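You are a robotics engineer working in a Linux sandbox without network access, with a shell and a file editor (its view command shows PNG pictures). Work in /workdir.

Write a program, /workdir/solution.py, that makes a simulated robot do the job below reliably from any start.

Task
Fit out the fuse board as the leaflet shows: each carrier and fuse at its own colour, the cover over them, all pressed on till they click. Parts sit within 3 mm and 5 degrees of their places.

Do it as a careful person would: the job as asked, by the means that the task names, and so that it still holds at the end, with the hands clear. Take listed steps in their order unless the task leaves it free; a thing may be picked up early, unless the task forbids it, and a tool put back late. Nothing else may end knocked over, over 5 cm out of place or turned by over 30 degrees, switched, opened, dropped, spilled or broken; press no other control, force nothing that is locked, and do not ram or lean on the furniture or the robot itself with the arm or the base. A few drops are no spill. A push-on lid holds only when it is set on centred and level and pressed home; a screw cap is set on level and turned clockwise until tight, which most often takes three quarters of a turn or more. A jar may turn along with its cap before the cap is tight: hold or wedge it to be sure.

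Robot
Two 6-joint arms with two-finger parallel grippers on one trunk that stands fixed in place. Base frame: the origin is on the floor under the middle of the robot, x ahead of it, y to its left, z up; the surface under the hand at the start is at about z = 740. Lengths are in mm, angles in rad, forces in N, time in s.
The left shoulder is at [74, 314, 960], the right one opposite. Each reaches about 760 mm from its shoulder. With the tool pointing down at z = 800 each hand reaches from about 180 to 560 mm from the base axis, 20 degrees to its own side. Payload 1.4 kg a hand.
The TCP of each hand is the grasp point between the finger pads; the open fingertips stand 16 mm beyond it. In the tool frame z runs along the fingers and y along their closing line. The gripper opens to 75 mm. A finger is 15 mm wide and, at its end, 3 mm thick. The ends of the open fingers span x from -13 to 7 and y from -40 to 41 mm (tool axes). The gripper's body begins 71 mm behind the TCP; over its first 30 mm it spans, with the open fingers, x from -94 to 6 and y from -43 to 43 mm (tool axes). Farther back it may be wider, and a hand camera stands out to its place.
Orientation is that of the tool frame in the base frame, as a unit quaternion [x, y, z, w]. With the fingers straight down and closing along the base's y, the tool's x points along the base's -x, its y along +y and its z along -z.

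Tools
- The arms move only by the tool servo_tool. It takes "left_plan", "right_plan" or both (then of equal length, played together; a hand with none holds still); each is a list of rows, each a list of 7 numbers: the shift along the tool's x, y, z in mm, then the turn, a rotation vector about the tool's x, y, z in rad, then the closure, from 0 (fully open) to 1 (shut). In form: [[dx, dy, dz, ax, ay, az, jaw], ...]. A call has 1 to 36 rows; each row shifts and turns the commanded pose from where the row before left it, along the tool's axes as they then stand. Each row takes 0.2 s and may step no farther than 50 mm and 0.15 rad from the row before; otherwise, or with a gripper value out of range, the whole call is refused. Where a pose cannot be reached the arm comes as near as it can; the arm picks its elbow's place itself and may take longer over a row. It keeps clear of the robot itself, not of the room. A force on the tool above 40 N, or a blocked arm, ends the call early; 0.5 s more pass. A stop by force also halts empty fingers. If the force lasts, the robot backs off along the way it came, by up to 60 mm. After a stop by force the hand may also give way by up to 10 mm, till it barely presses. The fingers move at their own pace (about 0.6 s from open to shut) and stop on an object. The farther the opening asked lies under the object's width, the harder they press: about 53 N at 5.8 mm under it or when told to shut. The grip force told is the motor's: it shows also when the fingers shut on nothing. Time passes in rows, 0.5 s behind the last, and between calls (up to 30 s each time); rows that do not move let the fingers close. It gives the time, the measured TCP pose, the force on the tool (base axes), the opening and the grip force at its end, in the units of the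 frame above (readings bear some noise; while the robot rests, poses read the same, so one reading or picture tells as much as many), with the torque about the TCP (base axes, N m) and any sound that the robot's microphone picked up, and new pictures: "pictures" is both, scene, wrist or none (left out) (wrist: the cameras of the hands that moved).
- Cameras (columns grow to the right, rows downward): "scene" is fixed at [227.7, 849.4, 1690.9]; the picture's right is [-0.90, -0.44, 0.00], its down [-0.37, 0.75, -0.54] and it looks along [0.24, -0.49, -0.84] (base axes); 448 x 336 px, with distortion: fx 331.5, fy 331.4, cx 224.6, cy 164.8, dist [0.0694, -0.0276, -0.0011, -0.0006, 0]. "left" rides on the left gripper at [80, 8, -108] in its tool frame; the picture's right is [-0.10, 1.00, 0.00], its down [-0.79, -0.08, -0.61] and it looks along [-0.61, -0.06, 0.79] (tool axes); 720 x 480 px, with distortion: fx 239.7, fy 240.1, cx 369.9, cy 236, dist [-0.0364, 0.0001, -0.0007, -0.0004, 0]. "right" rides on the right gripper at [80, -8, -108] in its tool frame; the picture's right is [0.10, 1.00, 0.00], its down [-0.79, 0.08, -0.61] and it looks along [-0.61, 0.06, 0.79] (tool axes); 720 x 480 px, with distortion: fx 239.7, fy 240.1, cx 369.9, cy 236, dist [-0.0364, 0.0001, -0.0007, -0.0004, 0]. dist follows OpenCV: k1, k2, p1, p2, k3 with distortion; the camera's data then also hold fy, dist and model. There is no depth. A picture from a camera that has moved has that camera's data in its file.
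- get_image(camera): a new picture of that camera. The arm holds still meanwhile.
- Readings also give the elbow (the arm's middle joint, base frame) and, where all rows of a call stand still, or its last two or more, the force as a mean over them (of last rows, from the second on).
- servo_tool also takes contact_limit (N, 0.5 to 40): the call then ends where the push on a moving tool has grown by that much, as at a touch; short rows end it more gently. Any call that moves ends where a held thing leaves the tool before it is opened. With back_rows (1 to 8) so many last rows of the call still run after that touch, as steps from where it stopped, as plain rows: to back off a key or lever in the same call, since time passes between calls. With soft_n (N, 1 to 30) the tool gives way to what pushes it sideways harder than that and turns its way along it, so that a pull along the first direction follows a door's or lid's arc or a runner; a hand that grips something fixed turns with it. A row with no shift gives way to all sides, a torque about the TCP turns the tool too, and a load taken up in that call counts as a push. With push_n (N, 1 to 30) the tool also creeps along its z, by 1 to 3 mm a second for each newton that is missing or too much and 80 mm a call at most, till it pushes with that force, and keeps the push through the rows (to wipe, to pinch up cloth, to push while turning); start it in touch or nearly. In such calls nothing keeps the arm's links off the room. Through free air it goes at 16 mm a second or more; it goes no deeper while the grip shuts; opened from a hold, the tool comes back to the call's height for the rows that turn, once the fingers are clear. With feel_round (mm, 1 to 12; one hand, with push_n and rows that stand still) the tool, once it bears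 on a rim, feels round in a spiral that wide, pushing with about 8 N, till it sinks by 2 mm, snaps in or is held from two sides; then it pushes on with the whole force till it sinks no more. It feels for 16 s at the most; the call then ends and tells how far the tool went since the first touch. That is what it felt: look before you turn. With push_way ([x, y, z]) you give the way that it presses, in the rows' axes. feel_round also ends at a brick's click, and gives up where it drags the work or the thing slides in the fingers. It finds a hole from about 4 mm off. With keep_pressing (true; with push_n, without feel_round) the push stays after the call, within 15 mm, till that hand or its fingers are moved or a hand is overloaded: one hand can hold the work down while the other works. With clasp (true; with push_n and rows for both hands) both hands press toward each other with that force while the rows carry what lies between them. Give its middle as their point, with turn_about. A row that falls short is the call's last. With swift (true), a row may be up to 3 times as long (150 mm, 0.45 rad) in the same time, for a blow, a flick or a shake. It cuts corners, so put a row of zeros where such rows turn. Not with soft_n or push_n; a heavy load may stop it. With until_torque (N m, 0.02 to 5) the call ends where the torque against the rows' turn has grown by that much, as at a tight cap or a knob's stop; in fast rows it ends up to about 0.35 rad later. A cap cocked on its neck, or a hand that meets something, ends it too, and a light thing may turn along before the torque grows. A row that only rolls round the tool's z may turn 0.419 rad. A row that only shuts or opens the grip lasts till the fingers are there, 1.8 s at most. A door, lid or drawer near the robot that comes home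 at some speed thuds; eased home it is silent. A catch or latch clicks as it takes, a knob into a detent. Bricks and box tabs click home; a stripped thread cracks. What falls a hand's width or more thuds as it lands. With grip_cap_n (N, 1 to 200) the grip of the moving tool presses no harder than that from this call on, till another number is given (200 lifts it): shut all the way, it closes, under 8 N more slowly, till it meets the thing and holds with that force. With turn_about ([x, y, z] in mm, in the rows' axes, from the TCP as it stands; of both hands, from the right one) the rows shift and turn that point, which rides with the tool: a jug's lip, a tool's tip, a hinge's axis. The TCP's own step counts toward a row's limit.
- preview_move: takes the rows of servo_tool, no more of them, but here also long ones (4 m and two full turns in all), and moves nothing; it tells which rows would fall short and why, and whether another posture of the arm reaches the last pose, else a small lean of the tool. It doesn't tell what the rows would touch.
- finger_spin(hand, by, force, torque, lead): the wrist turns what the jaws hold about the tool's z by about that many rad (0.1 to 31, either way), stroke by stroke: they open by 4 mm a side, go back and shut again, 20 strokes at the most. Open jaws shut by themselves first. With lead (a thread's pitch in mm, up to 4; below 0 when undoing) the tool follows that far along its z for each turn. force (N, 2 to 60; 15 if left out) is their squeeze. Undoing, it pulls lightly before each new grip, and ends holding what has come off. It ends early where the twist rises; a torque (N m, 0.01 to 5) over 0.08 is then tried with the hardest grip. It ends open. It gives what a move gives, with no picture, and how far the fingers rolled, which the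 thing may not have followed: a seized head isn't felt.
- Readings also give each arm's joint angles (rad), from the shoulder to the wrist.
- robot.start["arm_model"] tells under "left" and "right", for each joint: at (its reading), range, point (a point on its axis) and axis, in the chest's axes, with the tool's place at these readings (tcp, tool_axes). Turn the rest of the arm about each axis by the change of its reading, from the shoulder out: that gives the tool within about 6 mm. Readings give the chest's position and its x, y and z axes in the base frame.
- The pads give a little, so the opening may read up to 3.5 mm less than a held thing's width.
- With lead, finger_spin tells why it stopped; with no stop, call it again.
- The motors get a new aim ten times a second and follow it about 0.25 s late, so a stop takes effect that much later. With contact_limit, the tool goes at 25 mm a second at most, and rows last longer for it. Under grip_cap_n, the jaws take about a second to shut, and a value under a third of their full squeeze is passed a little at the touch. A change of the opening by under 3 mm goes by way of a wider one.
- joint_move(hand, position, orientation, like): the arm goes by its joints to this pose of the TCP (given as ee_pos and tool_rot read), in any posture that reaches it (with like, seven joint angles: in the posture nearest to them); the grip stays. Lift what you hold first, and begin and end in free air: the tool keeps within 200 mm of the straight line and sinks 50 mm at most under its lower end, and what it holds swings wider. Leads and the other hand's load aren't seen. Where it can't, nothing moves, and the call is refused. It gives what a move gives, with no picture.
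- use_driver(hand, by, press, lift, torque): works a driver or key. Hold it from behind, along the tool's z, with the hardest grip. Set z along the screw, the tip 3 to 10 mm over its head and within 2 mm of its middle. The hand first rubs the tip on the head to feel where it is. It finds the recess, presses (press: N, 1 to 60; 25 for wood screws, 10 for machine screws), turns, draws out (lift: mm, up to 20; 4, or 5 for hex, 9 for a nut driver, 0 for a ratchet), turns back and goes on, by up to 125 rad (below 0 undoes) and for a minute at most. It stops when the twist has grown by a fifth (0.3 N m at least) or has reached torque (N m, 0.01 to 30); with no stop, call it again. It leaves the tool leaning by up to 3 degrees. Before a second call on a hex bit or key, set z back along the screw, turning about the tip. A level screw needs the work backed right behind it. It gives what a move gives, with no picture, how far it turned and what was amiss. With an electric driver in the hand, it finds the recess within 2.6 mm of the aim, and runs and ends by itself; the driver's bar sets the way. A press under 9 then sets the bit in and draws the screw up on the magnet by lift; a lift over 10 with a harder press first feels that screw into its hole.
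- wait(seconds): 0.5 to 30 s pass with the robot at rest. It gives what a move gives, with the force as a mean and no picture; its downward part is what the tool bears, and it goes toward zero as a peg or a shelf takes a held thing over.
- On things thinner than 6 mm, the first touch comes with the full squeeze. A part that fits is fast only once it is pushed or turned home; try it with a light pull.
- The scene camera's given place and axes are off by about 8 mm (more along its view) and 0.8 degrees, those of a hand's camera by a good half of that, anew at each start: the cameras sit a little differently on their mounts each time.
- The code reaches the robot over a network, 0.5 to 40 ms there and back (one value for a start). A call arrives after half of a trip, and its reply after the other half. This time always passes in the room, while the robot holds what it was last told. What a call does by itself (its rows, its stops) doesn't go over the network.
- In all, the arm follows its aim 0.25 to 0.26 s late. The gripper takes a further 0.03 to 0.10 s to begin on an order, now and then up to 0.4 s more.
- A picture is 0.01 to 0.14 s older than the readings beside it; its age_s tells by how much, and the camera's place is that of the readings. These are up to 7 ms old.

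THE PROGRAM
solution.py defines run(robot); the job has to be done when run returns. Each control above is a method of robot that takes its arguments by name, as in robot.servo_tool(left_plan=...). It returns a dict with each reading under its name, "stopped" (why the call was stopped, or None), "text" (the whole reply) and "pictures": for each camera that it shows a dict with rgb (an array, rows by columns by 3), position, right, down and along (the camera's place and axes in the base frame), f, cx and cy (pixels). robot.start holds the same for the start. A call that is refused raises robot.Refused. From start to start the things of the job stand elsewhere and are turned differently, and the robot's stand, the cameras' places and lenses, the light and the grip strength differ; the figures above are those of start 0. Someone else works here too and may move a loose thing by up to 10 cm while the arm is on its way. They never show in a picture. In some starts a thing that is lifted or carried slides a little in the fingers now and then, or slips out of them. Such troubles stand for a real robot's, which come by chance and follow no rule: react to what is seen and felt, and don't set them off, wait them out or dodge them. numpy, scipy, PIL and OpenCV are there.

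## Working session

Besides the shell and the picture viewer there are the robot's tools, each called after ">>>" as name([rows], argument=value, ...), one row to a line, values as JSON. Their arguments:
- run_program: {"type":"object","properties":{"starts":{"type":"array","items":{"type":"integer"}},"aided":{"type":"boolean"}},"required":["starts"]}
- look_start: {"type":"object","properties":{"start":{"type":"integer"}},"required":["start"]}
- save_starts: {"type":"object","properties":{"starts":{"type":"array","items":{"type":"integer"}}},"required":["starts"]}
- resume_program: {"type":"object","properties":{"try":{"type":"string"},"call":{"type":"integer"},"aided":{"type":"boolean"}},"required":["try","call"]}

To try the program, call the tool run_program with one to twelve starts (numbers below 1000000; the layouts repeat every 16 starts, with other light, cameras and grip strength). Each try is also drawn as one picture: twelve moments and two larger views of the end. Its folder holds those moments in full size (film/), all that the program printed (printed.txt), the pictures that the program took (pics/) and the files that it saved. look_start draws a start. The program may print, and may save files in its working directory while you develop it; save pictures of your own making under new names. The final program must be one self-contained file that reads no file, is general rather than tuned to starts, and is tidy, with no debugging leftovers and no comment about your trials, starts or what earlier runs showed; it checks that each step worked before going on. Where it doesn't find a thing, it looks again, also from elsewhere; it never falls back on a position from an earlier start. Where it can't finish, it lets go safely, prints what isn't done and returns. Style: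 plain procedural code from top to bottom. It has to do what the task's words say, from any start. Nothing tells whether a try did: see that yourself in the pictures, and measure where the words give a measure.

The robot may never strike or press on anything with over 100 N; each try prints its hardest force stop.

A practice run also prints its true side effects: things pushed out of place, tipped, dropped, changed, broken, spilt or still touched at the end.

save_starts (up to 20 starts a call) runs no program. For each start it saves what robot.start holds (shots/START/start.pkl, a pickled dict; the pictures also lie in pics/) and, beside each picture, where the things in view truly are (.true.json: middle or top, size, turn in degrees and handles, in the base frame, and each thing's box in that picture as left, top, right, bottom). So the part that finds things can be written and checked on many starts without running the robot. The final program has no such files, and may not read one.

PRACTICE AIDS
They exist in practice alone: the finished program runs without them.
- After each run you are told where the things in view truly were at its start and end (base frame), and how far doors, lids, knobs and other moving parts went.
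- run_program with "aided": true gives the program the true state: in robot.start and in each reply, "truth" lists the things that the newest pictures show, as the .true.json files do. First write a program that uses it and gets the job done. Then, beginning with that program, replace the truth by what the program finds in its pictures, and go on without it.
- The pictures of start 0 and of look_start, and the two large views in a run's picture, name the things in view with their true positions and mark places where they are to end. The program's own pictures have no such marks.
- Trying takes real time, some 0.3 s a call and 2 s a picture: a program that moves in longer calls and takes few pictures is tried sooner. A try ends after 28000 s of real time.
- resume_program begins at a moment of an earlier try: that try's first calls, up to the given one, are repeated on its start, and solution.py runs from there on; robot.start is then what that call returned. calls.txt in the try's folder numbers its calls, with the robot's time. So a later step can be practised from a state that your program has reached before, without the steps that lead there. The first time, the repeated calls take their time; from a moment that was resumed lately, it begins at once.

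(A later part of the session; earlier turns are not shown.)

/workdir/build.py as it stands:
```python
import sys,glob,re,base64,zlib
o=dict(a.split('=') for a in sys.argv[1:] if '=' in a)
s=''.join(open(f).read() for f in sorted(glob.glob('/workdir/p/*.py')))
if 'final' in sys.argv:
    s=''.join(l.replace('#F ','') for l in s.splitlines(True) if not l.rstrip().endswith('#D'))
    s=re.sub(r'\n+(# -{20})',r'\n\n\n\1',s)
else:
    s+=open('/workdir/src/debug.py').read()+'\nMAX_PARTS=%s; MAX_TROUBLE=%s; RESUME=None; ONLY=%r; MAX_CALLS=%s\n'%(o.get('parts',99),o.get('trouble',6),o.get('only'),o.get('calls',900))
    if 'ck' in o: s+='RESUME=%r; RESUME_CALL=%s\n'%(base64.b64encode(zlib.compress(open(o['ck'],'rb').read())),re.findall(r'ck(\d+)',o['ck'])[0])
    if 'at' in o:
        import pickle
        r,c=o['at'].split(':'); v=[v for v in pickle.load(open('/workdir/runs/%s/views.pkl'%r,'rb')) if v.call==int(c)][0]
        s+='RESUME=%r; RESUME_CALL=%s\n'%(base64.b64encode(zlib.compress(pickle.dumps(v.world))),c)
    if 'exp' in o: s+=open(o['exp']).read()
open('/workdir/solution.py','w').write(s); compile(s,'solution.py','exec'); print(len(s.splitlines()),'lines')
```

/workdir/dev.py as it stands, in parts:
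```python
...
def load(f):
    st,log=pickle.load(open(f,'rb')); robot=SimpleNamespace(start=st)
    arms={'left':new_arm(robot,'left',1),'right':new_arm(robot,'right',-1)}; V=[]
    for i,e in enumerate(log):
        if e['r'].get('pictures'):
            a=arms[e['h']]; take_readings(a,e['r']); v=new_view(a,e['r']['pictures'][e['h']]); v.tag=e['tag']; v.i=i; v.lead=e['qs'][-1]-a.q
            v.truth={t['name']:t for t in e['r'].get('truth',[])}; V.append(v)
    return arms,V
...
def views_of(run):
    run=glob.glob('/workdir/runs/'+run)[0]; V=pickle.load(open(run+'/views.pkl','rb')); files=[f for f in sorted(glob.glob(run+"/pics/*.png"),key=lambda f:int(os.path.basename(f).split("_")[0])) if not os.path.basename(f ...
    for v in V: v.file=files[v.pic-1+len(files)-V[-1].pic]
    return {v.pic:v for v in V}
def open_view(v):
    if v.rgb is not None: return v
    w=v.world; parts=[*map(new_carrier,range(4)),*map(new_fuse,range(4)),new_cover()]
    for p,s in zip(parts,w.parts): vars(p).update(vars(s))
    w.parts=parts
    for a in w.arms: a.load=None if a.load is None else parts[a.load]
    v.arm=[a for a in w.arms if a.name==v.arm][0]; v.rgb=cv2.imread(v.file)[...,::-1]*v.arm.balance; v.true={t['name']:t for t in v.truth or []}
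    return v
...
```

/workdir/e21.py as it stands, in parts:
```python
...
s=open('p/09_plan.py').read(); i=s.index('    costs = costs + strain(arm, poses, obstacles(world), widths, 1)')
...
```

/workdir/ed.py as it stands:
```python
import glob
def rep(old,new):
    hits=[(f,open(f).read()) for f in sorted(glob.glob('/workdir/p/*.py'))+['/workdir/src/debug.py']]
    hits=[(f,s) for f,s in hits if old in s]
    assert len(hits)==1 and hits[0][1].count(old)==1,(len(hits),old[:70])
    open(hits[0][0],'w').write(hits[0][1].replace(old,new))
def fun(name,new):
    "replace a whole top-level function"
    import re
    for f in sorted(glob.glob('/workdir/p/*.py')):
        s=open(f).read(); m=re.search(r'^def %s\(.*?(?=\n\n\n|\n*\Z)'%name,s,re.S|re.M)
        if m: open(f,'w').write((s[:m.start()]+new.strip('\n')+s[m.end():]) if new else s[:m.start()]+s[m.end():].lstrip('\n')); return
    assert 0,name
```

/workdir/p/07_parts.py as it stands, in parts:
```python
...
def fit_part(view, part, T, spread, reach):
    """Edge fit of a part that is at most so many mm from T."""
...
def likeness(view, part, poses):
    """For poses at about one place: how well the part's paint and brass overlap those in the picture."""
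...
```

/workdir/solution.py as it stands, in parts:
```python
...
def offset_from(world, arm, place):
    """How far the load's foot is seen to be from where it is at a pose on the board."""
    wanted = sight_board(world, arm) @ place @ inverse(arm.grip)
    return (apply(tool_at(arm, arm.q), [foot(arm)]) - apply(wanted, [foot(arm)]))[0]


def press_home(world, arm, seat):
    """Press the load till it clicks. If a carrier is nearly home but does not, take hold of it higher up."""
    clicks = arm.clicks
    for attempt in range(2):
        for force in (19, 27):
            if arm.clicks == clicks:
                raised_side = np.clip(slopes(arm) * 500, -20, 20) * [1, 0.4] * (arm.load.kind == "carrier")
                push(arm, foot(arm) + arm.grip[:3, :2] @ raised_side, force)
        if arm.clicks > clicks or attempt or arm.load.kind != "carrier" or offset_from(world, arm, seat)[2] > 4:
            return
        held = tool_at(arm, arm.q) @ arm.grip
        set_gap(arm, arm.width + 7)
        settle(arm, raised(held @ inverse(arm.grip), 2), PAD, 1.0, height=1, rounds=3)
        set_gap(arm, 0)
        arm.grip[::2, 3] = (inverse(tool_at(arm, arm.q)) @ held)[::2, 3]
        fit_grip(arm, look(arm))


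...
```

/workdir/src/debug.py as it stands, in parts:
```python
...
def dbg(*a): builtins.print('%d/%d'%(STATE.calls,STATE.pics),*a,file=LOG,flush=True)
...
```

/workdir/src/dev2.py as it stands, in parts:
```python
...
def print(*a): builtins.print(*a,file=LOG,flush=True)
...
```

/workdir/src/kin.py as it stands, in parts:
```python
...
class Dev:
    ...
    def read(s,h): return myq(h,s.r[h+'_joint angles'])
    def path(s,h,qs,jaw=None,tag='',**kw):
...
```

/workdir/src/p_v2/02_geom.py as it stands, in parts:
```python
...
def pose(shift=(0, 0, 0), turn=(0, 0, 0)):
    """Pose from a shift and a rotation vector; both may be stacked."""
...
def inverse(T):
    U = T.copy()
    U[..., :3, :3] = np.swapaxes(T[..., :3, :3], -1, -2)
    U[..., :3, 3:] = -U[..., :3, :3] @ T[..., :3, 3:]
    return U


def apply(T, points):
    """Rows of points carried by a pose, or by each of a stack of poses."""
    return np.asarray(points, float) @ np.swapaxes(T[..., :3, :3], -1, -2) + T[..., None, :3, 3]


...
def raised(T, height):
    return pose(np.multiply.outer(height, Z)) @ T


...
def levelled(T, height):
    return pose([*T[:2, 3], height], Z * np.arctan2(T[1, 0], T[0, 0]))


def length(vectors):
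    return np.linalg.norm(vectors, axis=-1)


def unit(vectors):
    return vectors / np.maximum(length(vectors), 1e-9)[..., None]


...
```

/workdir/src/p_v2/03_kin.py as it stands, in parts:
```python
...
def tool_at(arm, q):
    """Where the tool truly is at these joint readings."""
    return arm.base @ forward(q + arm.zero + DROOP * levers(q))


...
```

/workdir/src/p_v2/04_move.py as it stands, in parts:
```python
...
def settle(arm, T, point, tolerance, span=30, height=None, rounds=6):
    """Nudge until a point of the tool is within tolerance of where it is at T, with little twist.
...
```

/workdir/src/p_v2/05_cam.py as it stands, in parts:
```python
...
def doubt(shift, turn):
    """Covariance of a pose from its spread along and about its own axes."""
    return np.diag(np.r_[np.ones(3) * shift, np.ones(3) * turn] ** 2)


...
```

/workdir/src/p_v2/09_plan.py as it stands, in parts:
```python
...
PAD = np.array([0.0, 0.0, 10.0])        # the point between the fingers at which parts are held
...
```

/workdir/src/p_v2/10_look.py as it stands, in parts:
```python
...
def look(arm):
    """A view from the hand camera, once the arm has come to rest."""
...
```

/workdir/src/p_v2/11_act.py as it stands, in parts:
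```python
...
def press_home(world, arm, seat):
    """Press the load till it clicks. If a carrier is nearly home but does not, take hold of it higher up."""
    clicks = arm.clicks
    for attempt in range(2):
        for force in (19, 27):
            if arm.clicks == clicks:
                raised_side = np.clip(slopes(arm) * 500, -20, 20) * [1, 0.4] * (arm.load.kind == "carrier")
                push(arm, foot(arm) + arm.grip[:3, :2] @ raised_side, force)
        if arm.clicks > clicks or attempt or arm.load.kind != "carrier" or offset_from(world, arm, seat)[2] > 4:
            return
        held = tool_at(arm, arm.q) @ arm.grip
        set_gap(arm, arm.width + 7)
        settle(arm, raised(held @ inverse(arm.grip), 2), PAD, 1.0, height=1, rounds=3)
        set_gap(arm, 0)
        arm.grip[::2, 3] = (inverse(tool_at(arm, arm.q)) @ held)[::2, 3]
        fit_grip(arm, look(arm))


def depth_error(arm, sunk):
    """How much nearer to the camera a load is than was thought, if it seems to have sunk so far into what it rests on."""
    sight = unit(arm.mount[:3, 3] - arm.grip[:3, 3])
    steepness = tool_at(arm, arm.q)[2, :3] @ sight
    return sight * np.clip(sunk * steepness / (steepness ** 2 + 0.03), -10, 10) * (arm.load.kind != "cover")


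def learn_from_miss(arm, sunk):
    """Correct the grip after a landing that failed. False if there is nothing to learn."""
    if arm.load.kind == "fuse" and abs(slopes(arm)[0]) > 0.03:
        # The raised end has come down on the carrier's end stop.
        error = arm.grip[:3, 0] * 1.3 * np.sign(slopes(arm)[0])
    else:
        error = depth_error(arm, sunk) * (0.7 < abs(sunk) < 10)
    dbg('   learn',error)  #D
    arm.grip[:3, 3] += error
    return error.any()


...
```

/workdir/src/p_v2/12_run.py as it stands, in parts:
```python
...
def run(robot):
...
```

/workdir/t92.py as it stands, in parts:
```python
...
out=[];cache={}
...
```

View /workdir/v/a.png

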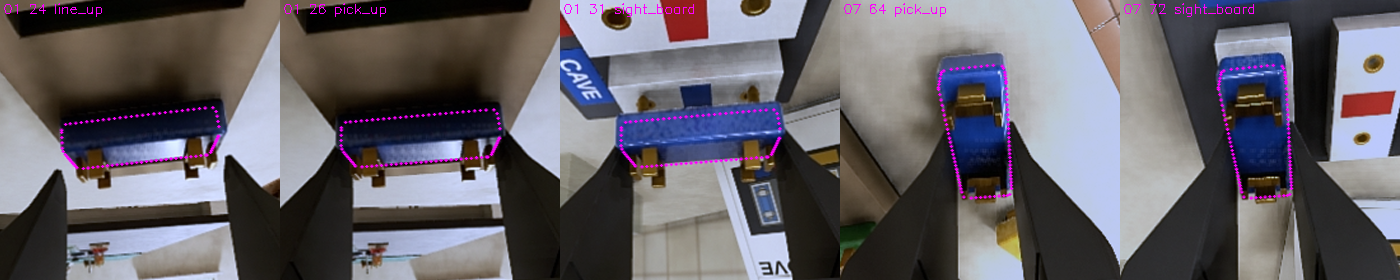

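```bash
cd /workdir && cat > t95.py <<'EOF'
from dev import *
import re
from multiprocessing import Pool
cv2.setNumThreads(1)
def work(run):
    V=views_of(run); L=open('runs/%s/dev.txt'%run).read().split('\n'); out=[]
    for a,b in zip(L,L[1:]):
        if 'landed' not in b or 'off seat' not in a: continue
        v=open_view(V[int(a.split()[0].split('/')[1])]); arm=v.arm; p=arm.load
        if p.kind!='carrier': continue
        x=[np.array(s.split(),float) for s in re.findall(r'\[(.*?)\]',a)]
        err=(x[1]-x[0][:3]) if 'true' in a else np.full(3,np.nan)
        tool=tool_at(arm,arm.q); along=unit(np.cross(tool[2,:3],Y)); sh=np.arange(-10,10.1,1)
        S=np.array([fit_part(v,p,tool@pose(along*s)@arm.grip,doubt(0.5,0.003),1.5).share for s in sh])
        K=likeness(v,p,tool@pose(np.outer(sh,along))@arm.grip)
        T=tool@arm.grip; e=(levelled(T,0)[:3,:3]@err)@(tool[:3,:3]@along)
        out.append((run[-3:],v.pic,p.colour[0],arm.gap,e,sh[S.argmax()],S.max(),S[9:12].max(),sh[K.argmax()],K.max(),K[9:12].max(),x[0][2]>11))
    return out
if __name__=='__main__':
    runs=[os.path.basename(r) for x in ('053','059','060','063','064') for r in sorted(glob.glob('runs/%s*'%x))]
    R=sum(Pool(2).map(work,runs,1),[]); print(len(R),sum(r[-1] for r in R))
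    for r in R:
        if abs(r[4])>2.5 or r[6]-r[7]>.06 or r[9]-r[10]>.03: print('%s %d %s gap %.0f err %.1f | edge %d %.2f %.2f | like %d %.2f %.2f missed %d'%r)
EOF
time OMP_NUM_THREADS=1 python3 t95.py
```

```text
152 41
145 50 y gap 25 err 1.7 | edge 2 0.72 0.65 | like 2 0.65 0.64 missed 1
145 58 y gap 25 err 1.3 | edge 3 0.78 0.63 | like 2 0.65 0.63 missed 1
145 65 y gap 25 err 1.3 | edge 2 0.78 0.70 | like 2 0.64 0.64 missed 1
145 72 y gap 25 err 2.0 | edge 2 0.81 0.68 | like 2 0.64 0.64 missed 1
145 87 y gap 25 err 1.1 | edge 2 0.83 0.77 | like 2 0.58 0.58 missed 1
145 94 y gap 25 err 0.9 | edge 2 0.78 0.69 | like 1 0.60 0.60 missed 1
149 45 b gap 67 err 4.9 | edge 4 0.68 0.67 | like 3 0.78 0.75 missed 1
149 52 b gap 67 err 4.6 | edge 4 0.70 0.70 | like 3 0.79 0.75 missed 1
149 58 b gap 67 err 4.5 | edge 2 0.61 0.59 | like 3 0.78 0.74 missed 1
149 64 b gap 67 err 4.7 | edge 4 0.55 0.52 | like 3 0.73 0.70 missed 0
164 41 b gap 68 err 3.0 | edge 2 0.82 0.80 | like 1 0.79 0.79 missed 1
170 113 g gap 26 err 4.5 | edge 2 0.97 0.50 | like 3 0.78 0.73 missed 1
170 118 g gap 26 err 3.0 | edge 3 0.88 0.69 | like 3 0.78 0.74 missed 1
170 125 g gap 26 err 3.4 | edge 2 0.81 0.75 | like 3 0.77 0.74 missed 0
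179 28 g gap 25 err -2.6 | edge -5 0.86 0.85 | like 1 0.78 0.78 missed 1
179 33 g gap 25 err 2.1 | edge -6 1.00 0.93 | like 2 0.78 0.78 missed 0
181 34 b gap 67 err 2.6 | edge -1 0.85 0.85 | like 2 0.83 0.80 missed 1
181 43 b gap 67 err 2.7 | edge -1 0.87 0.87 | like 2 0.83 0.81 missed 1
181 52 b gap 67 err 2.7 | edge -1 0.70 0.70 | like 2 0.78 0.77 missed 0
186 34 b gap 67 err 2.9 | edge 3 0.84 0.77 | like 1 0.80 0.80 missed 1
186 41 b gap 67 err 0.8 | edge 2 0.84 0.78 | like 0 0.81 0.81 missed 0
191 41 y gap 25 err -3.0 | edge -2 0.85 0.85 | like 0 0.92 0.92 missed 1
195 30 g gap 25 err -3.3 | edge -1 0.86 0.86 | like 0 0.77 0.77 missed 1
195 64 y gap 26 err -3.5 | edge -1 1.00 1.00 | like 0 0.78 0.78 missed 1
195 89 r gap 25 err 1.3 | edge -2 1.00 0.92 | like -1 0.70 0.70 missed 0
195 110 b gap 25 err 2.3 | edge 2 0.96 0.83 | like 2 0.73 0.73 missed 0
501 31 b gap 67 err 7.7 | edge 7 0.92 0.30 | like 7 0.80 0.67 missed 1
501 37 b gap 67 err 7.4 | edge 5 0.91 0.30 | like 7 0.82 0.67 missed 1
501 42 b gap 67 err 8.3 | edge 4 0.89 0.30 | like 7 0.80 0.67 missed 1
501 49 b gap 67 err 8.3 | edge 5 0.89 0.27 | like 7 0.82 0.66 missed 1
501 56 b gap 67 err 8.6 | edge 3 0.91 0.30 | like 7 0.79 0.66 missed 1
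501 65 b gap 67 err 8.0 | edge 7 0.92 0.30 | like 7 0.80 0.67 missed 1
501 72 b gap 67 err 8.1 | edge 7 0.90 0.30 | like 7 0.81 0.68 missed 1
501 79 b gap 67 err 8.4 | edge 7 0.92 0.30 | like 7 0.80 0.67 missed 1
507 72 b gap 25 err nan | edge 4 0.94 0.63 | like 5 0.85 0.74 missed 1
507 78 b gap 25 err nan | edge 3 0.92 0.60 | like 5 0.85 0.74 missed 1
507 83 b gap 25 err nan | edge 4 0.94 0.60 | like 5 0.83 0.72 missed 1
507 91 b gap 25 err nan | edge 4 0.92 0.63 | like 4 0.83 0.74 missed 0
507 232 y gap 25 err -4.1 | edge -2 1.00 0.86 | like -2 0.91 0.90 missed 0
507 242 y gap 25 err -4.3 | edge -3 0.96 0.86 | like -2 0.91 0.90 missed 0
507 251 y gap 25 err -10.5 | edge -5 0.93 0.45 | like -4 0.83 0.80 missed 1
507 261 y gap 25 err -9.0 | edge -5 0.93 0.48 | like -4 0.85 0.82 missed 1
507 273 y gap 25 err -9.9 | edge -6 0.78 0.35 | like -4 0.85 0.83 missed 1
507 282 y gap 25 err -10.8 | edge -6 0.82 0.35 | like -4 0.83 0.80 missed 1
real	0m16.752s
user	0m30.986s
sys	0m0.483s
```

```bash
cd /workdir && cat > e41.py <<'EOF'
from ed import *
rep('''        settle(arm, raised(held @ inverse(arm.grip), 2), PAD, 1.0, height=1, rounds=3)
''','''        higher = np.clip(6 - apply(inverse(arm.grip), [PAD])[0, 2], 1.5, 8)
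        settle(arm, raised(held @ inverse(arm.grip), higher), PAD, 1.0, height=1, rounds=4)
''')
rep('''def learn_from_miss(arm, sunk):''','''def place_error(arm):
    """How much farther along the pads a load sits than was thought, now that it stands out against the white block."""
    view, tool, steps = look(arm), tool_at(arm, arm.q), np.arange(-10, 11)
    shifts = np.outer(steps, unit(np.cross(tool[2, :3], Y)))
    matches = likeness(view, arm.load, tool @ pose(shifts) @ arm.grip)
    dbg('   place',steps[matches.argmax()],'%.2f %.2f'%(matches.max(),matches[9:12].max()))  #D
    return shifts[matches.argmax()] * (matches.max() > matches[abs(steps) < 2].max() + 0.025)


def learn_from_miss(arm, sunk):''')
rep('''    else:
        error = depth_error(arm, sunk) * (0.7 < abs(sunk) < 10)
''','''    elif 0.7 < abs(sunk) < 10:
        error = depth_error(arm, sunk)
    else:
        error = place_error(arm) if arm.load.kind == "carrier" else np.zeros(3)
''')
EOF
python3 e41.py; cat > src/exp_deep.py <<'EOF'

_pick_up=pick_up; STATE.n=0
def pick_up(world,part,step):
    STATE.n+=step.kind=='seat'
    if step.kind=='seat' and STATE.n==1:
        step.grasp=pose(-6*Z)@step.grasp; step.hold=pose(-6*Z)@step.hold; dbg('   DEEP')
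    _pick_up(world,part,step)
    if step.kind=='seat' and STATE.n==2:
        a=step.arm; a.grip=pose(5.5*unit(np.cross(tool_at(a,a.q)[2,:3],Y))*(1 if STATE.calls%2 else -1))@a.grip; dbg('   SHIFTED')
def only(parts): return sorted(parts,key=lambda p:(p.pose[2,2]<.9,p.pose[2,3]>25,length(p.pose[:2,3]-[60,300])))
EOF
python3 build.py parts=2 trouble=1 calls=230 exp=src/exp_deep.py
```

```text
1932 lines
```

>>> run_program(starts=[516,517,520,522], aided=true)

```text
start 516: the program ran to its end; ended at 501 s after 209 calls; force stops 0; side effects: none; picture: runs/065_start516/film.png
truly, at the start (base frame, mm): slate fuse board middle [505.0, 171.0, 758.0], turned -2.0 degrees; green fuse carrier middle [598.0, 352.0, 769.0], turned -105.0 degrees; green fuse middle [370.0, -125.0, 747.0], turned 125.0 degrees; yellow fuse carrier middle [400.0, 480.0, 761.0], turned 126.0 degrees; yellow fuse middle [503.0, -183.0, 757.0], turned -76.0 degrees; red fuse carrier middle [437.0, 293.0, 761.0], turned 42.0 degrees; red fuse middle [347.0, 39.0, 747.0], turned 14.0 degrees; blue fuse carrier middle [614.0, 410.0, 769.0], turned -105.0 degrees; blue fuse middle [492.0, -137.0, 757.0], turned -76.0 degrees; clear fuse cover middle [640.0, -73.0, 783.0], turned -93.0 degrees; fuse holder middle [486.0, -114.0, 747.0], turned -76.0 degrees; carrier holder middle [606.0, 381.0, 751.0], turned -105.0 degrees
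truly, at the end (base frame, mm): slate fuse board middle [505.0, 171.0, 758.0], turned -2.0 degrees; green fuse middle [370.0, -125.0, 747.0], turned 125.0 degrees; yellow fuse carrier middle [538.0, 508.0, 761.0], turned 19.0 degrees; yellow fuse middle [503.0, -183.0, 757.0], turned -76.0 degrees; red fuse carrier middle [533.0, 180.0, 785.0], turned -2.0 degrees; red fuse middle [347.0, 39.0, 747.0], turned 14.0 degrees; blue fuse carrier middle [614.0, 410.0, 769.0], turned -105.0 degrees; blue fuse middle [492.0, -137.0, 757.0], turned -76.0 degrees; clear fuse cover middle [640.0, -73.0, 783.0], turned -93.0 degrees; carrier holder middle [606.0, 381.0, 751.0], turned -105.0 degrees
yellow carrier: it slipped out of the fingers; looking again
yellow carrier: it slipped out of the fingers; looking again

start 517: the program ran to its end; ended at 432 s after 196 calls; force stops 0; side effects: none; picture: runs/065_start517/film.png
truly, at the start (base frame, mm): slate fuse board middle [552.0, 182.0, 758.0], turned -42.0 degrees; green fuse carrier middle [513.0, 481.0, 769.0], turned -78.0 degrees; green fuse middle [429.0, -100.0, 747.0], turned 179.0 degrees; yellow fuse carrier middle [442.0, 642.0, 753.0], turned 132.0 degrees; yellow fuse middle [382.0, -246.0, 747.0], turned -47.0 degrees; red fuse carrier middle [571.0, 352.0, 761.0], turned -104.0 degrees; red fuse middle [464.0, 5.0, 747.0], turned 94.0 degrees; blue fuse carrier middle [501.0, 540.0, 769.0], turned -78.0 degrees; blue fuse middle [501.0, -160.0, 757.0], turned -97.0 degrees; clear fuse cover middle [692.0, -147.0, 783.0], turned 145.0 degrees; fuse holder middle [504.0, -137.0, 747.0], turned -97.0 degrees; carrier holder middle [507.0, 511.0, 751.0], turned -78.0 degrees
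truly, at the end (base frame, mm): slate fuse board middle [552.0, 182.0, 758.0], turned -42.0 degrees; green fuse carrier middle [498.0, 243.0, 784.0], turned -42.0 degrees; green fuse middle [429.0, -100.0, 747.0], turned 179.0 degrees; yellow fuse carrier middle [442.0, 642.0, 753.0], turned 132.0 degrees; yellow fuse middle [382.0, -246.0, 747.0], turned -47.0 degrees; red fuse carrier middle [578.0, 171.0, 784.0], turned 138.0 degrees; red fuse middle [464.0, 5.0, 747.0], turned 94.0 degrees; blue fuse carrier middle [501.0, 540.0, 769.0], turned -78.0 degrees; blue fuse middle [501.0, -160.0, 757.0], turned -97.0 degrees; clear fuse cover middle [692.0, -147.0, 783.0], turned 145.0 degrees; carrier holder middle [507.0, 511.0, 751.0], turned -78.0 degrees; leaflet middle [851.0, 238.0, 873.0], turned -104.0 degrees; fuse holder middle [504.0, -137.0, 747.0], turned -97.0 degrees

start 520: the program ran to its end; ended at 647 s after 427 calls; force stops 0; side effects: none; picture: runs/065_start520/film.png
truly, at the start (base frame, mm): slate fuse board middle [477.0, 240.0, 758.0], turned -116.0 degrees; green fuse carrier middle [377.0, 486.0, 769.0], turned -97.0 degrees; green fuse middle [365.0, -5.0, 757.0], turned -90.0 degrees; yellow fuse carrier middle [516.0, 558.0, 761.0], turned -76.0 degrees; yellow fuse middle [262.0, -114.0, 747.0], turned 53.0 degrees; red fuse carrier middle [370.0, 426.0, 769.0], turned -97.0 degrees; red fuse middle [270.0, 145.0, 747.0], turned -102.0 degrees; blue fuse carrier middle [385.0, 545.0, 769.0], turned -97.0 degrees; blue fuse middle [275.0, 61.0, 747.0], turned 45.0 degrees; clear fuse cover middle [510.0, -34.0, 783.0], turned -72.0 degrees; fuse holder middle [365.0, -30.0, 747.0], turned -90.0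 degrees; carrier holder middle [381.0, 515.0, 751.0], turned -97.0 degrees
truly, at the end (base frame, mm): slate fuse board middle [477.0, 240.0, 758.0], turned -116.0 degrees; green fuse carrier middle [377.0, 486.0, 769.0], turned -97.0 degrees; green fuse middle [365.0, -5.0, 757.0], turned -90.0 degrees; yellow fuse carrier middle [465.0, 475.0, 754.0], turned 2.0 degrees; yellow fuse middle [262.0, -114.0, 747.0], turned 53.0 degrees; red fuse carrier middle [370.0, 426.0, 769.0], turned -97.0 degrees; red fuse middle [270.0, 145.0, 747.0], turned -102.0 degrees; blue fuse carrier middle [385.0, 545.0, 769.0], turned -97.0 degrees; blue fuse middle [275.0, 61.0, 747.0], turned 45.0 degrees; clear fuse cover middle [510.0, -34.0, 783.0], turned -72.0 degrees; carrier holder middle [381.0, 515.0, 751.0], turned -97.0 degrees; fuse holder middle [365.0, -30.0, 747.0], turned -90.0 degrees
yellow carrier: it did not click home; looking again

start 522: the program ran to its end; ended at 316 s after 160 calls; force stops 0; side effects: none; picture: runs/065_start522/film.png
truly, at the start (base frame, mm): slate fuse board middle [516.0, 269.0, 758.0], turned -6.0 degrees; green fuse carrier middle [429.0, 493.0, 761.0], turned 3.0 degrees; green fuse middle [437.0, 72.0, 747.0], turned 119.0 degrees; yellow fuse carrier middle [644.0, 755.0, 761.0], turned 63.0 degrees; yellow fuse middle [504.0, -123.0, 747.0], turned 130.0 degrees; red fuse carrier middle [498.0, 474.0, 761.0], turned 86.0 degrees; red fuse middle [436.0, 128.0, 747.0], turned -57.0 degrees; blue fuse carrier middle [637.0, 533.0, 769.0], turned -70.0 degrees; blue fuse middle [420.0, -51.0, 747.0], turned 102.0 degrees; clear fuse cover middle [673.0, 51.0, 783.0], turned 80.0 degrees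; fuse holder middle [515.0, 20.0, 747.0], turned -90.0 degrees
truly, at the end (base frame, mm): slate fuse board middle [516.0, 269.0, 758.0], turned -6.0 degrees; green fuse carrier middle [436.0, 286.0, 784.0], turned -6.0 degrees; green fuse middle [437.0, 72.0, 747.0], turned 119.0 degrees; yellow fuse carrier middle [644.0, 755.0, 761.0], turned 63.0 degrees; yellow fuse middle [504.0, -123.0, 747.0], turned 130.0 degrees; red fuse carrier middle [544.0, 275.0, 784.0], turned 174.0 degrees; red fuse middle [436.0, 128.0, 747.0], turned -57.0 degrees; blue fuse carrier middle [637.0, 533.0, 769.0], turned -70.0 degrees; blue fuse middle [420.0, -51.0, 747.0], turned 102.0 degrees; clear fuse cover middle [673.0, 51.0, 783.0], turned 80.0 degrees; carrier holder middle [647.0, 505.0, 751.0], turned -70.0 degrees; fuse holder middle [515.0, 20.0, 747.0], turned -90.0 degrees; leaflet middle [890.0, 272.0, 873.0], turned -93.0 degrees
```

```bash
cd /workdir && cp src/final_v2.py solution.py; for s in runs/065*; do echo == $s; grep "==\|!!\|landed\|seated\|end real\|DEEP\|SHIFTED\|place\|push 27\|at grasp\|Error" $s/dev.txt | sed 's/  */ /g; s/\[ /[/g; s/ Q .*//; s/ F \[.*//; s/tilt 0 score.*lean/lean/' | cut -c1-90; done
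```

```text
== runs/065_start516
40/19 == red carrier [429.6 301.6 21. ] lean 6 width 26 x 0 cost 0.6 seat roll 0
48/22 DEEP
51/22 at grasp [-0.5 0.2 -1.2 0.3 0.2 -0.2] pad [430.1 299.1 19.5]
65/29 landed [-0.1 -0.3 -8.4] [0. 0. 0.] [0.1 -0.7]
66/29 seated
74/31 == yellow carrier [392.6 486.7 21. ] lean 6 width 26 x 0 cost 0.5 seat roll 0
82/35 at grasp [-0.7 0.2 -0.9 0. -0. -0.1] pad [392.5 486.4 25.3]
86/37 SHIFTED
88/37 !! yellow carrier it slipped out of the fingers [None, None]
113/47 == yellow carrier [450.4 316.2 20. ] tilt 180 score [0.75] left lean -6 width 28 x 
118/49 at grasp [-1. -0.6 -0.3 0.1 -0.1 0. ] pad [451.5 318. 20.3]
133/53 == yellow carrier [467.5 401.3 13. ] tilt 90 score [0.63] left lean 84 width 68 x 0
144/57 at grasp [0.2 -0.9 -0.1 0.3 0.1 -0. ] pad [469.8 400.9 13. ]
159/61 == yellow carrier [440.9 361.5 13. ] tilt 90 score [0.63] left lean 54 width 68 x 0
170/65 at grasp [-0.5 0.5 -0.6 0.5 0.1 0.7] pad [440.5 364.6 13.2]
191/69 == yellow carrier [473.6 538.7 21. ] lean 12 width 26 x 0 cost 0.6 seat roll 0
203/72 at grasp [0.7 -0.3 0.6 -0.1 -0.2 0.5] pad [473.8 539.6 23.6]
209/74 !! yellow carrier it slipped out of the fingers [None, None]
209/74 end real 488 cpu 73
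== runs/065_start517
38/17 == red carrier [646.1 306.9 13. ] tilt 90 score [0.72] left lean -2 width 28 x 0 cos
47/19 at grasp [-1. -0.5 -1.3 -0.2 0.3 0.4] pad [649.3 305.8 14.3]
62/22 == red carrier [434.7 123.2 14. ] tilt 49 score [0.76] left lean 36 width 68 x 0 cos
67/24 at grasp [-0.4 -0.7 -0.4 0. -0.2 0.2] pad [437.7 123.1 15.9]
85/28 == red carrier [403.1 397.5 21. ] lean -24 width 26 x 0 cost 2.3 seat roll 0
92/31 DEEP
96/31 at grasp [-0. 0.1 -0.9 0.4 0.2 0.2] pad [402.9 399.9 19.1]
115/39 landed [-0.3 -0.3 -8.6] [0. 0. 0.] [-0.3 -0.7]
118/39 push 27 pad [586.9 172.5 46.1]
127/41 seated
136/44 == green carrier [520.9 486.7 29. ] lean 12 width 26 x 0 cost 0.6 seat roll 0
141/46 at grasp [-0.3 0.6 0.6 -0. -0.2 0.1] pad [522.9 483.2 31.8]
146/49 SHIFTED
161/54 landed [-0.6 -0.1 -0.9] [0. 0. 0.] [-0.2 0.7]
170/58 landed [-0.6 0. -0.1] centred [0. 0. 0.] [-0.3 1. ]
173/60 place 5 0.82 0.71
191/65 landed [0.2 -0.1 -4.6] [0. 0. 0.] [-0.5 0.6]
192/65 seated
196/65 end real 445 cpu 52
== runs/065_start520
39/18 == yellow carrier [511.9 561.2 21. ] lean 18 width 26 x 0 cost 0.6 seat roll 0
43/20 DEEP
46/20 at grasp [0.5 1. 0.5 0.3 -0. -0.4] pad [512. 560.4 17.7]
65/28 landed [-0.9 0.4 -7.5] [0. 0. 0.] [-0.9 -0.5]
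67/28 push 27 pad [494.3 263.5 44. ]
69/30 place 0 0.91 0.91
82/36 landed [-0.9 0.4 -7.1] [0. 0. 0.] [-0.9 -0.4]
84/36 push 27 pad [494.4 264.6 44.2]
132/44 landed [-7.9 4.4 -3.3] [0. 0. 0.] [-0. -0.9]
182/53 landed [-11. 6.4 1.3] [0. 0. 0.] [-2.3 -2.2]
232/62 landed [-9.4 5.5 0.4] [0. 0. 0.] [-1.9 -2.1]
236/63 push 27 pad [495.1 263.5 44.6]
239/66 place -3 0.84 0.81
287/74 landed [-7.1 4.3 0.4] [0. 0. 0.] [-1. -1.7]
292/76 push 27 pad [494.9 263.7 44.2]
294/78 place 0 0.84 0.84
342/86 landed [-7.2 4.2 -0.3] [0. 0. 0.] [-1.1 -0.8]
345/88 place 0 0.84 0.84
393/96 landed [-7.2 4.3 -0.9] [0. 0. 0.] [-0.4 -0.9]
397/97 !! yellow carrier it did not click home [None, None]
427/105 end real 793 cpu 47
== runs/065_start522
38/17 == green carrier [429.8 493.1 21. ] lean 0 width 26 x 0 cost 0.5 seat roll 0
42/19 DEEP
46/19 at grasp [-0.3 -0.7 -0.7 -0.3 -0.5 -0. ] pad [429.4 496.9 19.1]
65/26 landed [-1.1 -0.1 -1.4] [0. 0. 0.] [-0.6 1.2]
78/31 landed [-0.1 0.2 -0. ] centred [0. 0. 0.] [-0.2 1. ]
81/33 place 3 0.73 0.67
92/38 landed [0.1 -0.1 -7.5] [0. 0. 0.] [0. 1.5]
94/38 push 27 pad [437.1 291.8 43.2]
103/40 seated
111/42 == red carrier [498. 475.5 21. ] lean 12 width 26 x 0 cost 0.7 seat roll 0
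123/46 at grasp [-1.1 -0.4 0.3 0.1 -0.4 -0.1] pad [500.4 473. 24.3]
127/48 SHIFTED
138/52 landed [0.1 -0.4 -0.2] centred [0. 0. 0.] [-0.1 0.6]
141/54 place -6 0.75 0.54
155/59 landed [0.3 0.2 -8.1] [0. 0. 0.] [-0.2 0.9]
156/59 seated
160/59 end real 315 cpu 27
```

```bash
cd /workdir && python3 - <<'EOF'
from ed import *
rep('offset_from(world, arm, seat)[2] > 4:','offset_from(world, arm, seat)[2] > 6:')
EOF
python3 build.py final && python3 chk.py; cp solution.py src/final_v3.py; cp -r p src/p_v3; diff src/final_v2.py solution.py | grep '^>' | head -90; grep -n "dbg\|#D\|#F\|note(" solution.py
```

```text
1815 lines
unused globals set()
attrs never read set() {None}
long []
[]
> def close_up(view, part, poses):
>     """For poses at about one place: the picture there at 1 mm a pixel, its clear pixels, and the part drawn at each.
> 
>     In the drawings 1 stands for paint and 2 for brass.
>     """
>     drawings = np.zeros((len(poses), 120, 120), np.uint8)
>             cv2.fillConvexPoly(drawings[i], cv2.convexHull(corners[j][i]), 2 * (part.kind == "carrier") if j else 1, 8, 3)
>     return sample(view.rgb, window), sample(clear_mask(view), window) > 0.99, drawings
> 
> 
> def likeness(view, part, poses):
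>     """For poses at about one place: how well the part's paint and brass overlap those in the picture."""
>     rgb, clear, drawings = close_up(view, part, poses)
>     paint = has_tint(rgb, part.colour, glare=True)
>     glints = has_tint(rgb, "yellow", glare=True) & ~has_tint(rgb, "yellow")
>     brass = (has_tint(rgb, "brass") | glints) & (part.kind == "carrier")
>     paint, brass = (cv2.dilate(np.uint8(mask), cv2.getStructuringElement(1, (3, 3))) > 0 for mask in (paint, brass))
>     scores = []
>     for drawn in drawings:
> def metal_match(view, part, T):
>     """How well a carrier's pins and clips fall on the thin things in the picture."""
>     rgb, clear, (drawn,) = close_up(view, part, T[None])
>     rgb = np.clip(rgb, 0, 255)
>     thin = np.minimum(length(rgb - cv2.medianBlur(np.uint8(rgb), 15)), 50)
>     near = clear & (cv2.dilate(drawn, np.ones((9, 9), np.uint8)) > 0)
>     seen, expected = (unit((near * (image - image[near].sum() / max(near.sum(), 1))).ravel())
>                       for image in (thin, cv2.GaussianBlur(np.float32(drawn == 2), (0, 0), 1)))
>     return seen @ expected
> 
> 
> def right_way_up(part, fit, views, solids):
>     """A carrier's body looks the same when it is turned over; its pins and clips tell which way it lies."""
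>     same, turned = (weigh_guess(part, fit.pose @ pose(turn=X * roll), 0, views, solids, fit.tumbled) for roll in (0, np.pi))
>     merits = [way.score + 0.5 * np.mean([metal_match(view, part, way.pose) for view in views]) + 0.015 * way.pose[2, 2]
>               for way in (same, turned)]
>     return turned.pose if merits[1] > merits[0] else fit.pose
> 
> 
>         if best.score > 0.33:
>             part.pose = right_way_up(part, best, pair, solids) if part.kind == "carrier" else best.pose
>             part.tumbled = best.tumbled
>         if arm.clicks > clicks or attempt or arm.load.kind != "carrier" or offset_from(world, arm, seat)[2] > 6:
>         higher = np.clip(6 - apply(inverse(arm.grip), [PAD])[0, 2], 1.5, 8)
>         settle(arm, raised(held @ inverse(arm.grip), higher), PAD, 1.0, height=1, rounds=4)
> def place_error(arm):
>     """How much farther along the pads a load sits than was thought, now that it stands out against the white block."""
>     view, tool, steps = look(arm), tool_at(arm, arm.q), np.arange(-10, 11)
>     shifts = np.outer(steps, unit(np.cross(tool[2, :3], Y)))
>     matches = likeness(view, arm.load, tool @ pose(shifts) @ arm.grip)
>     return shifts[matches.argmax()] * (matches.max() > matches[abs(steps) < 2].max() + 0.025)
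> 
> 
>     elif 0.7 < abs(sunk) < 10:
>         error = depth_error(arm, sunk)
>         error = place_error(arm) if arm.load.kind == "carrier" else np.zeros(3)
```

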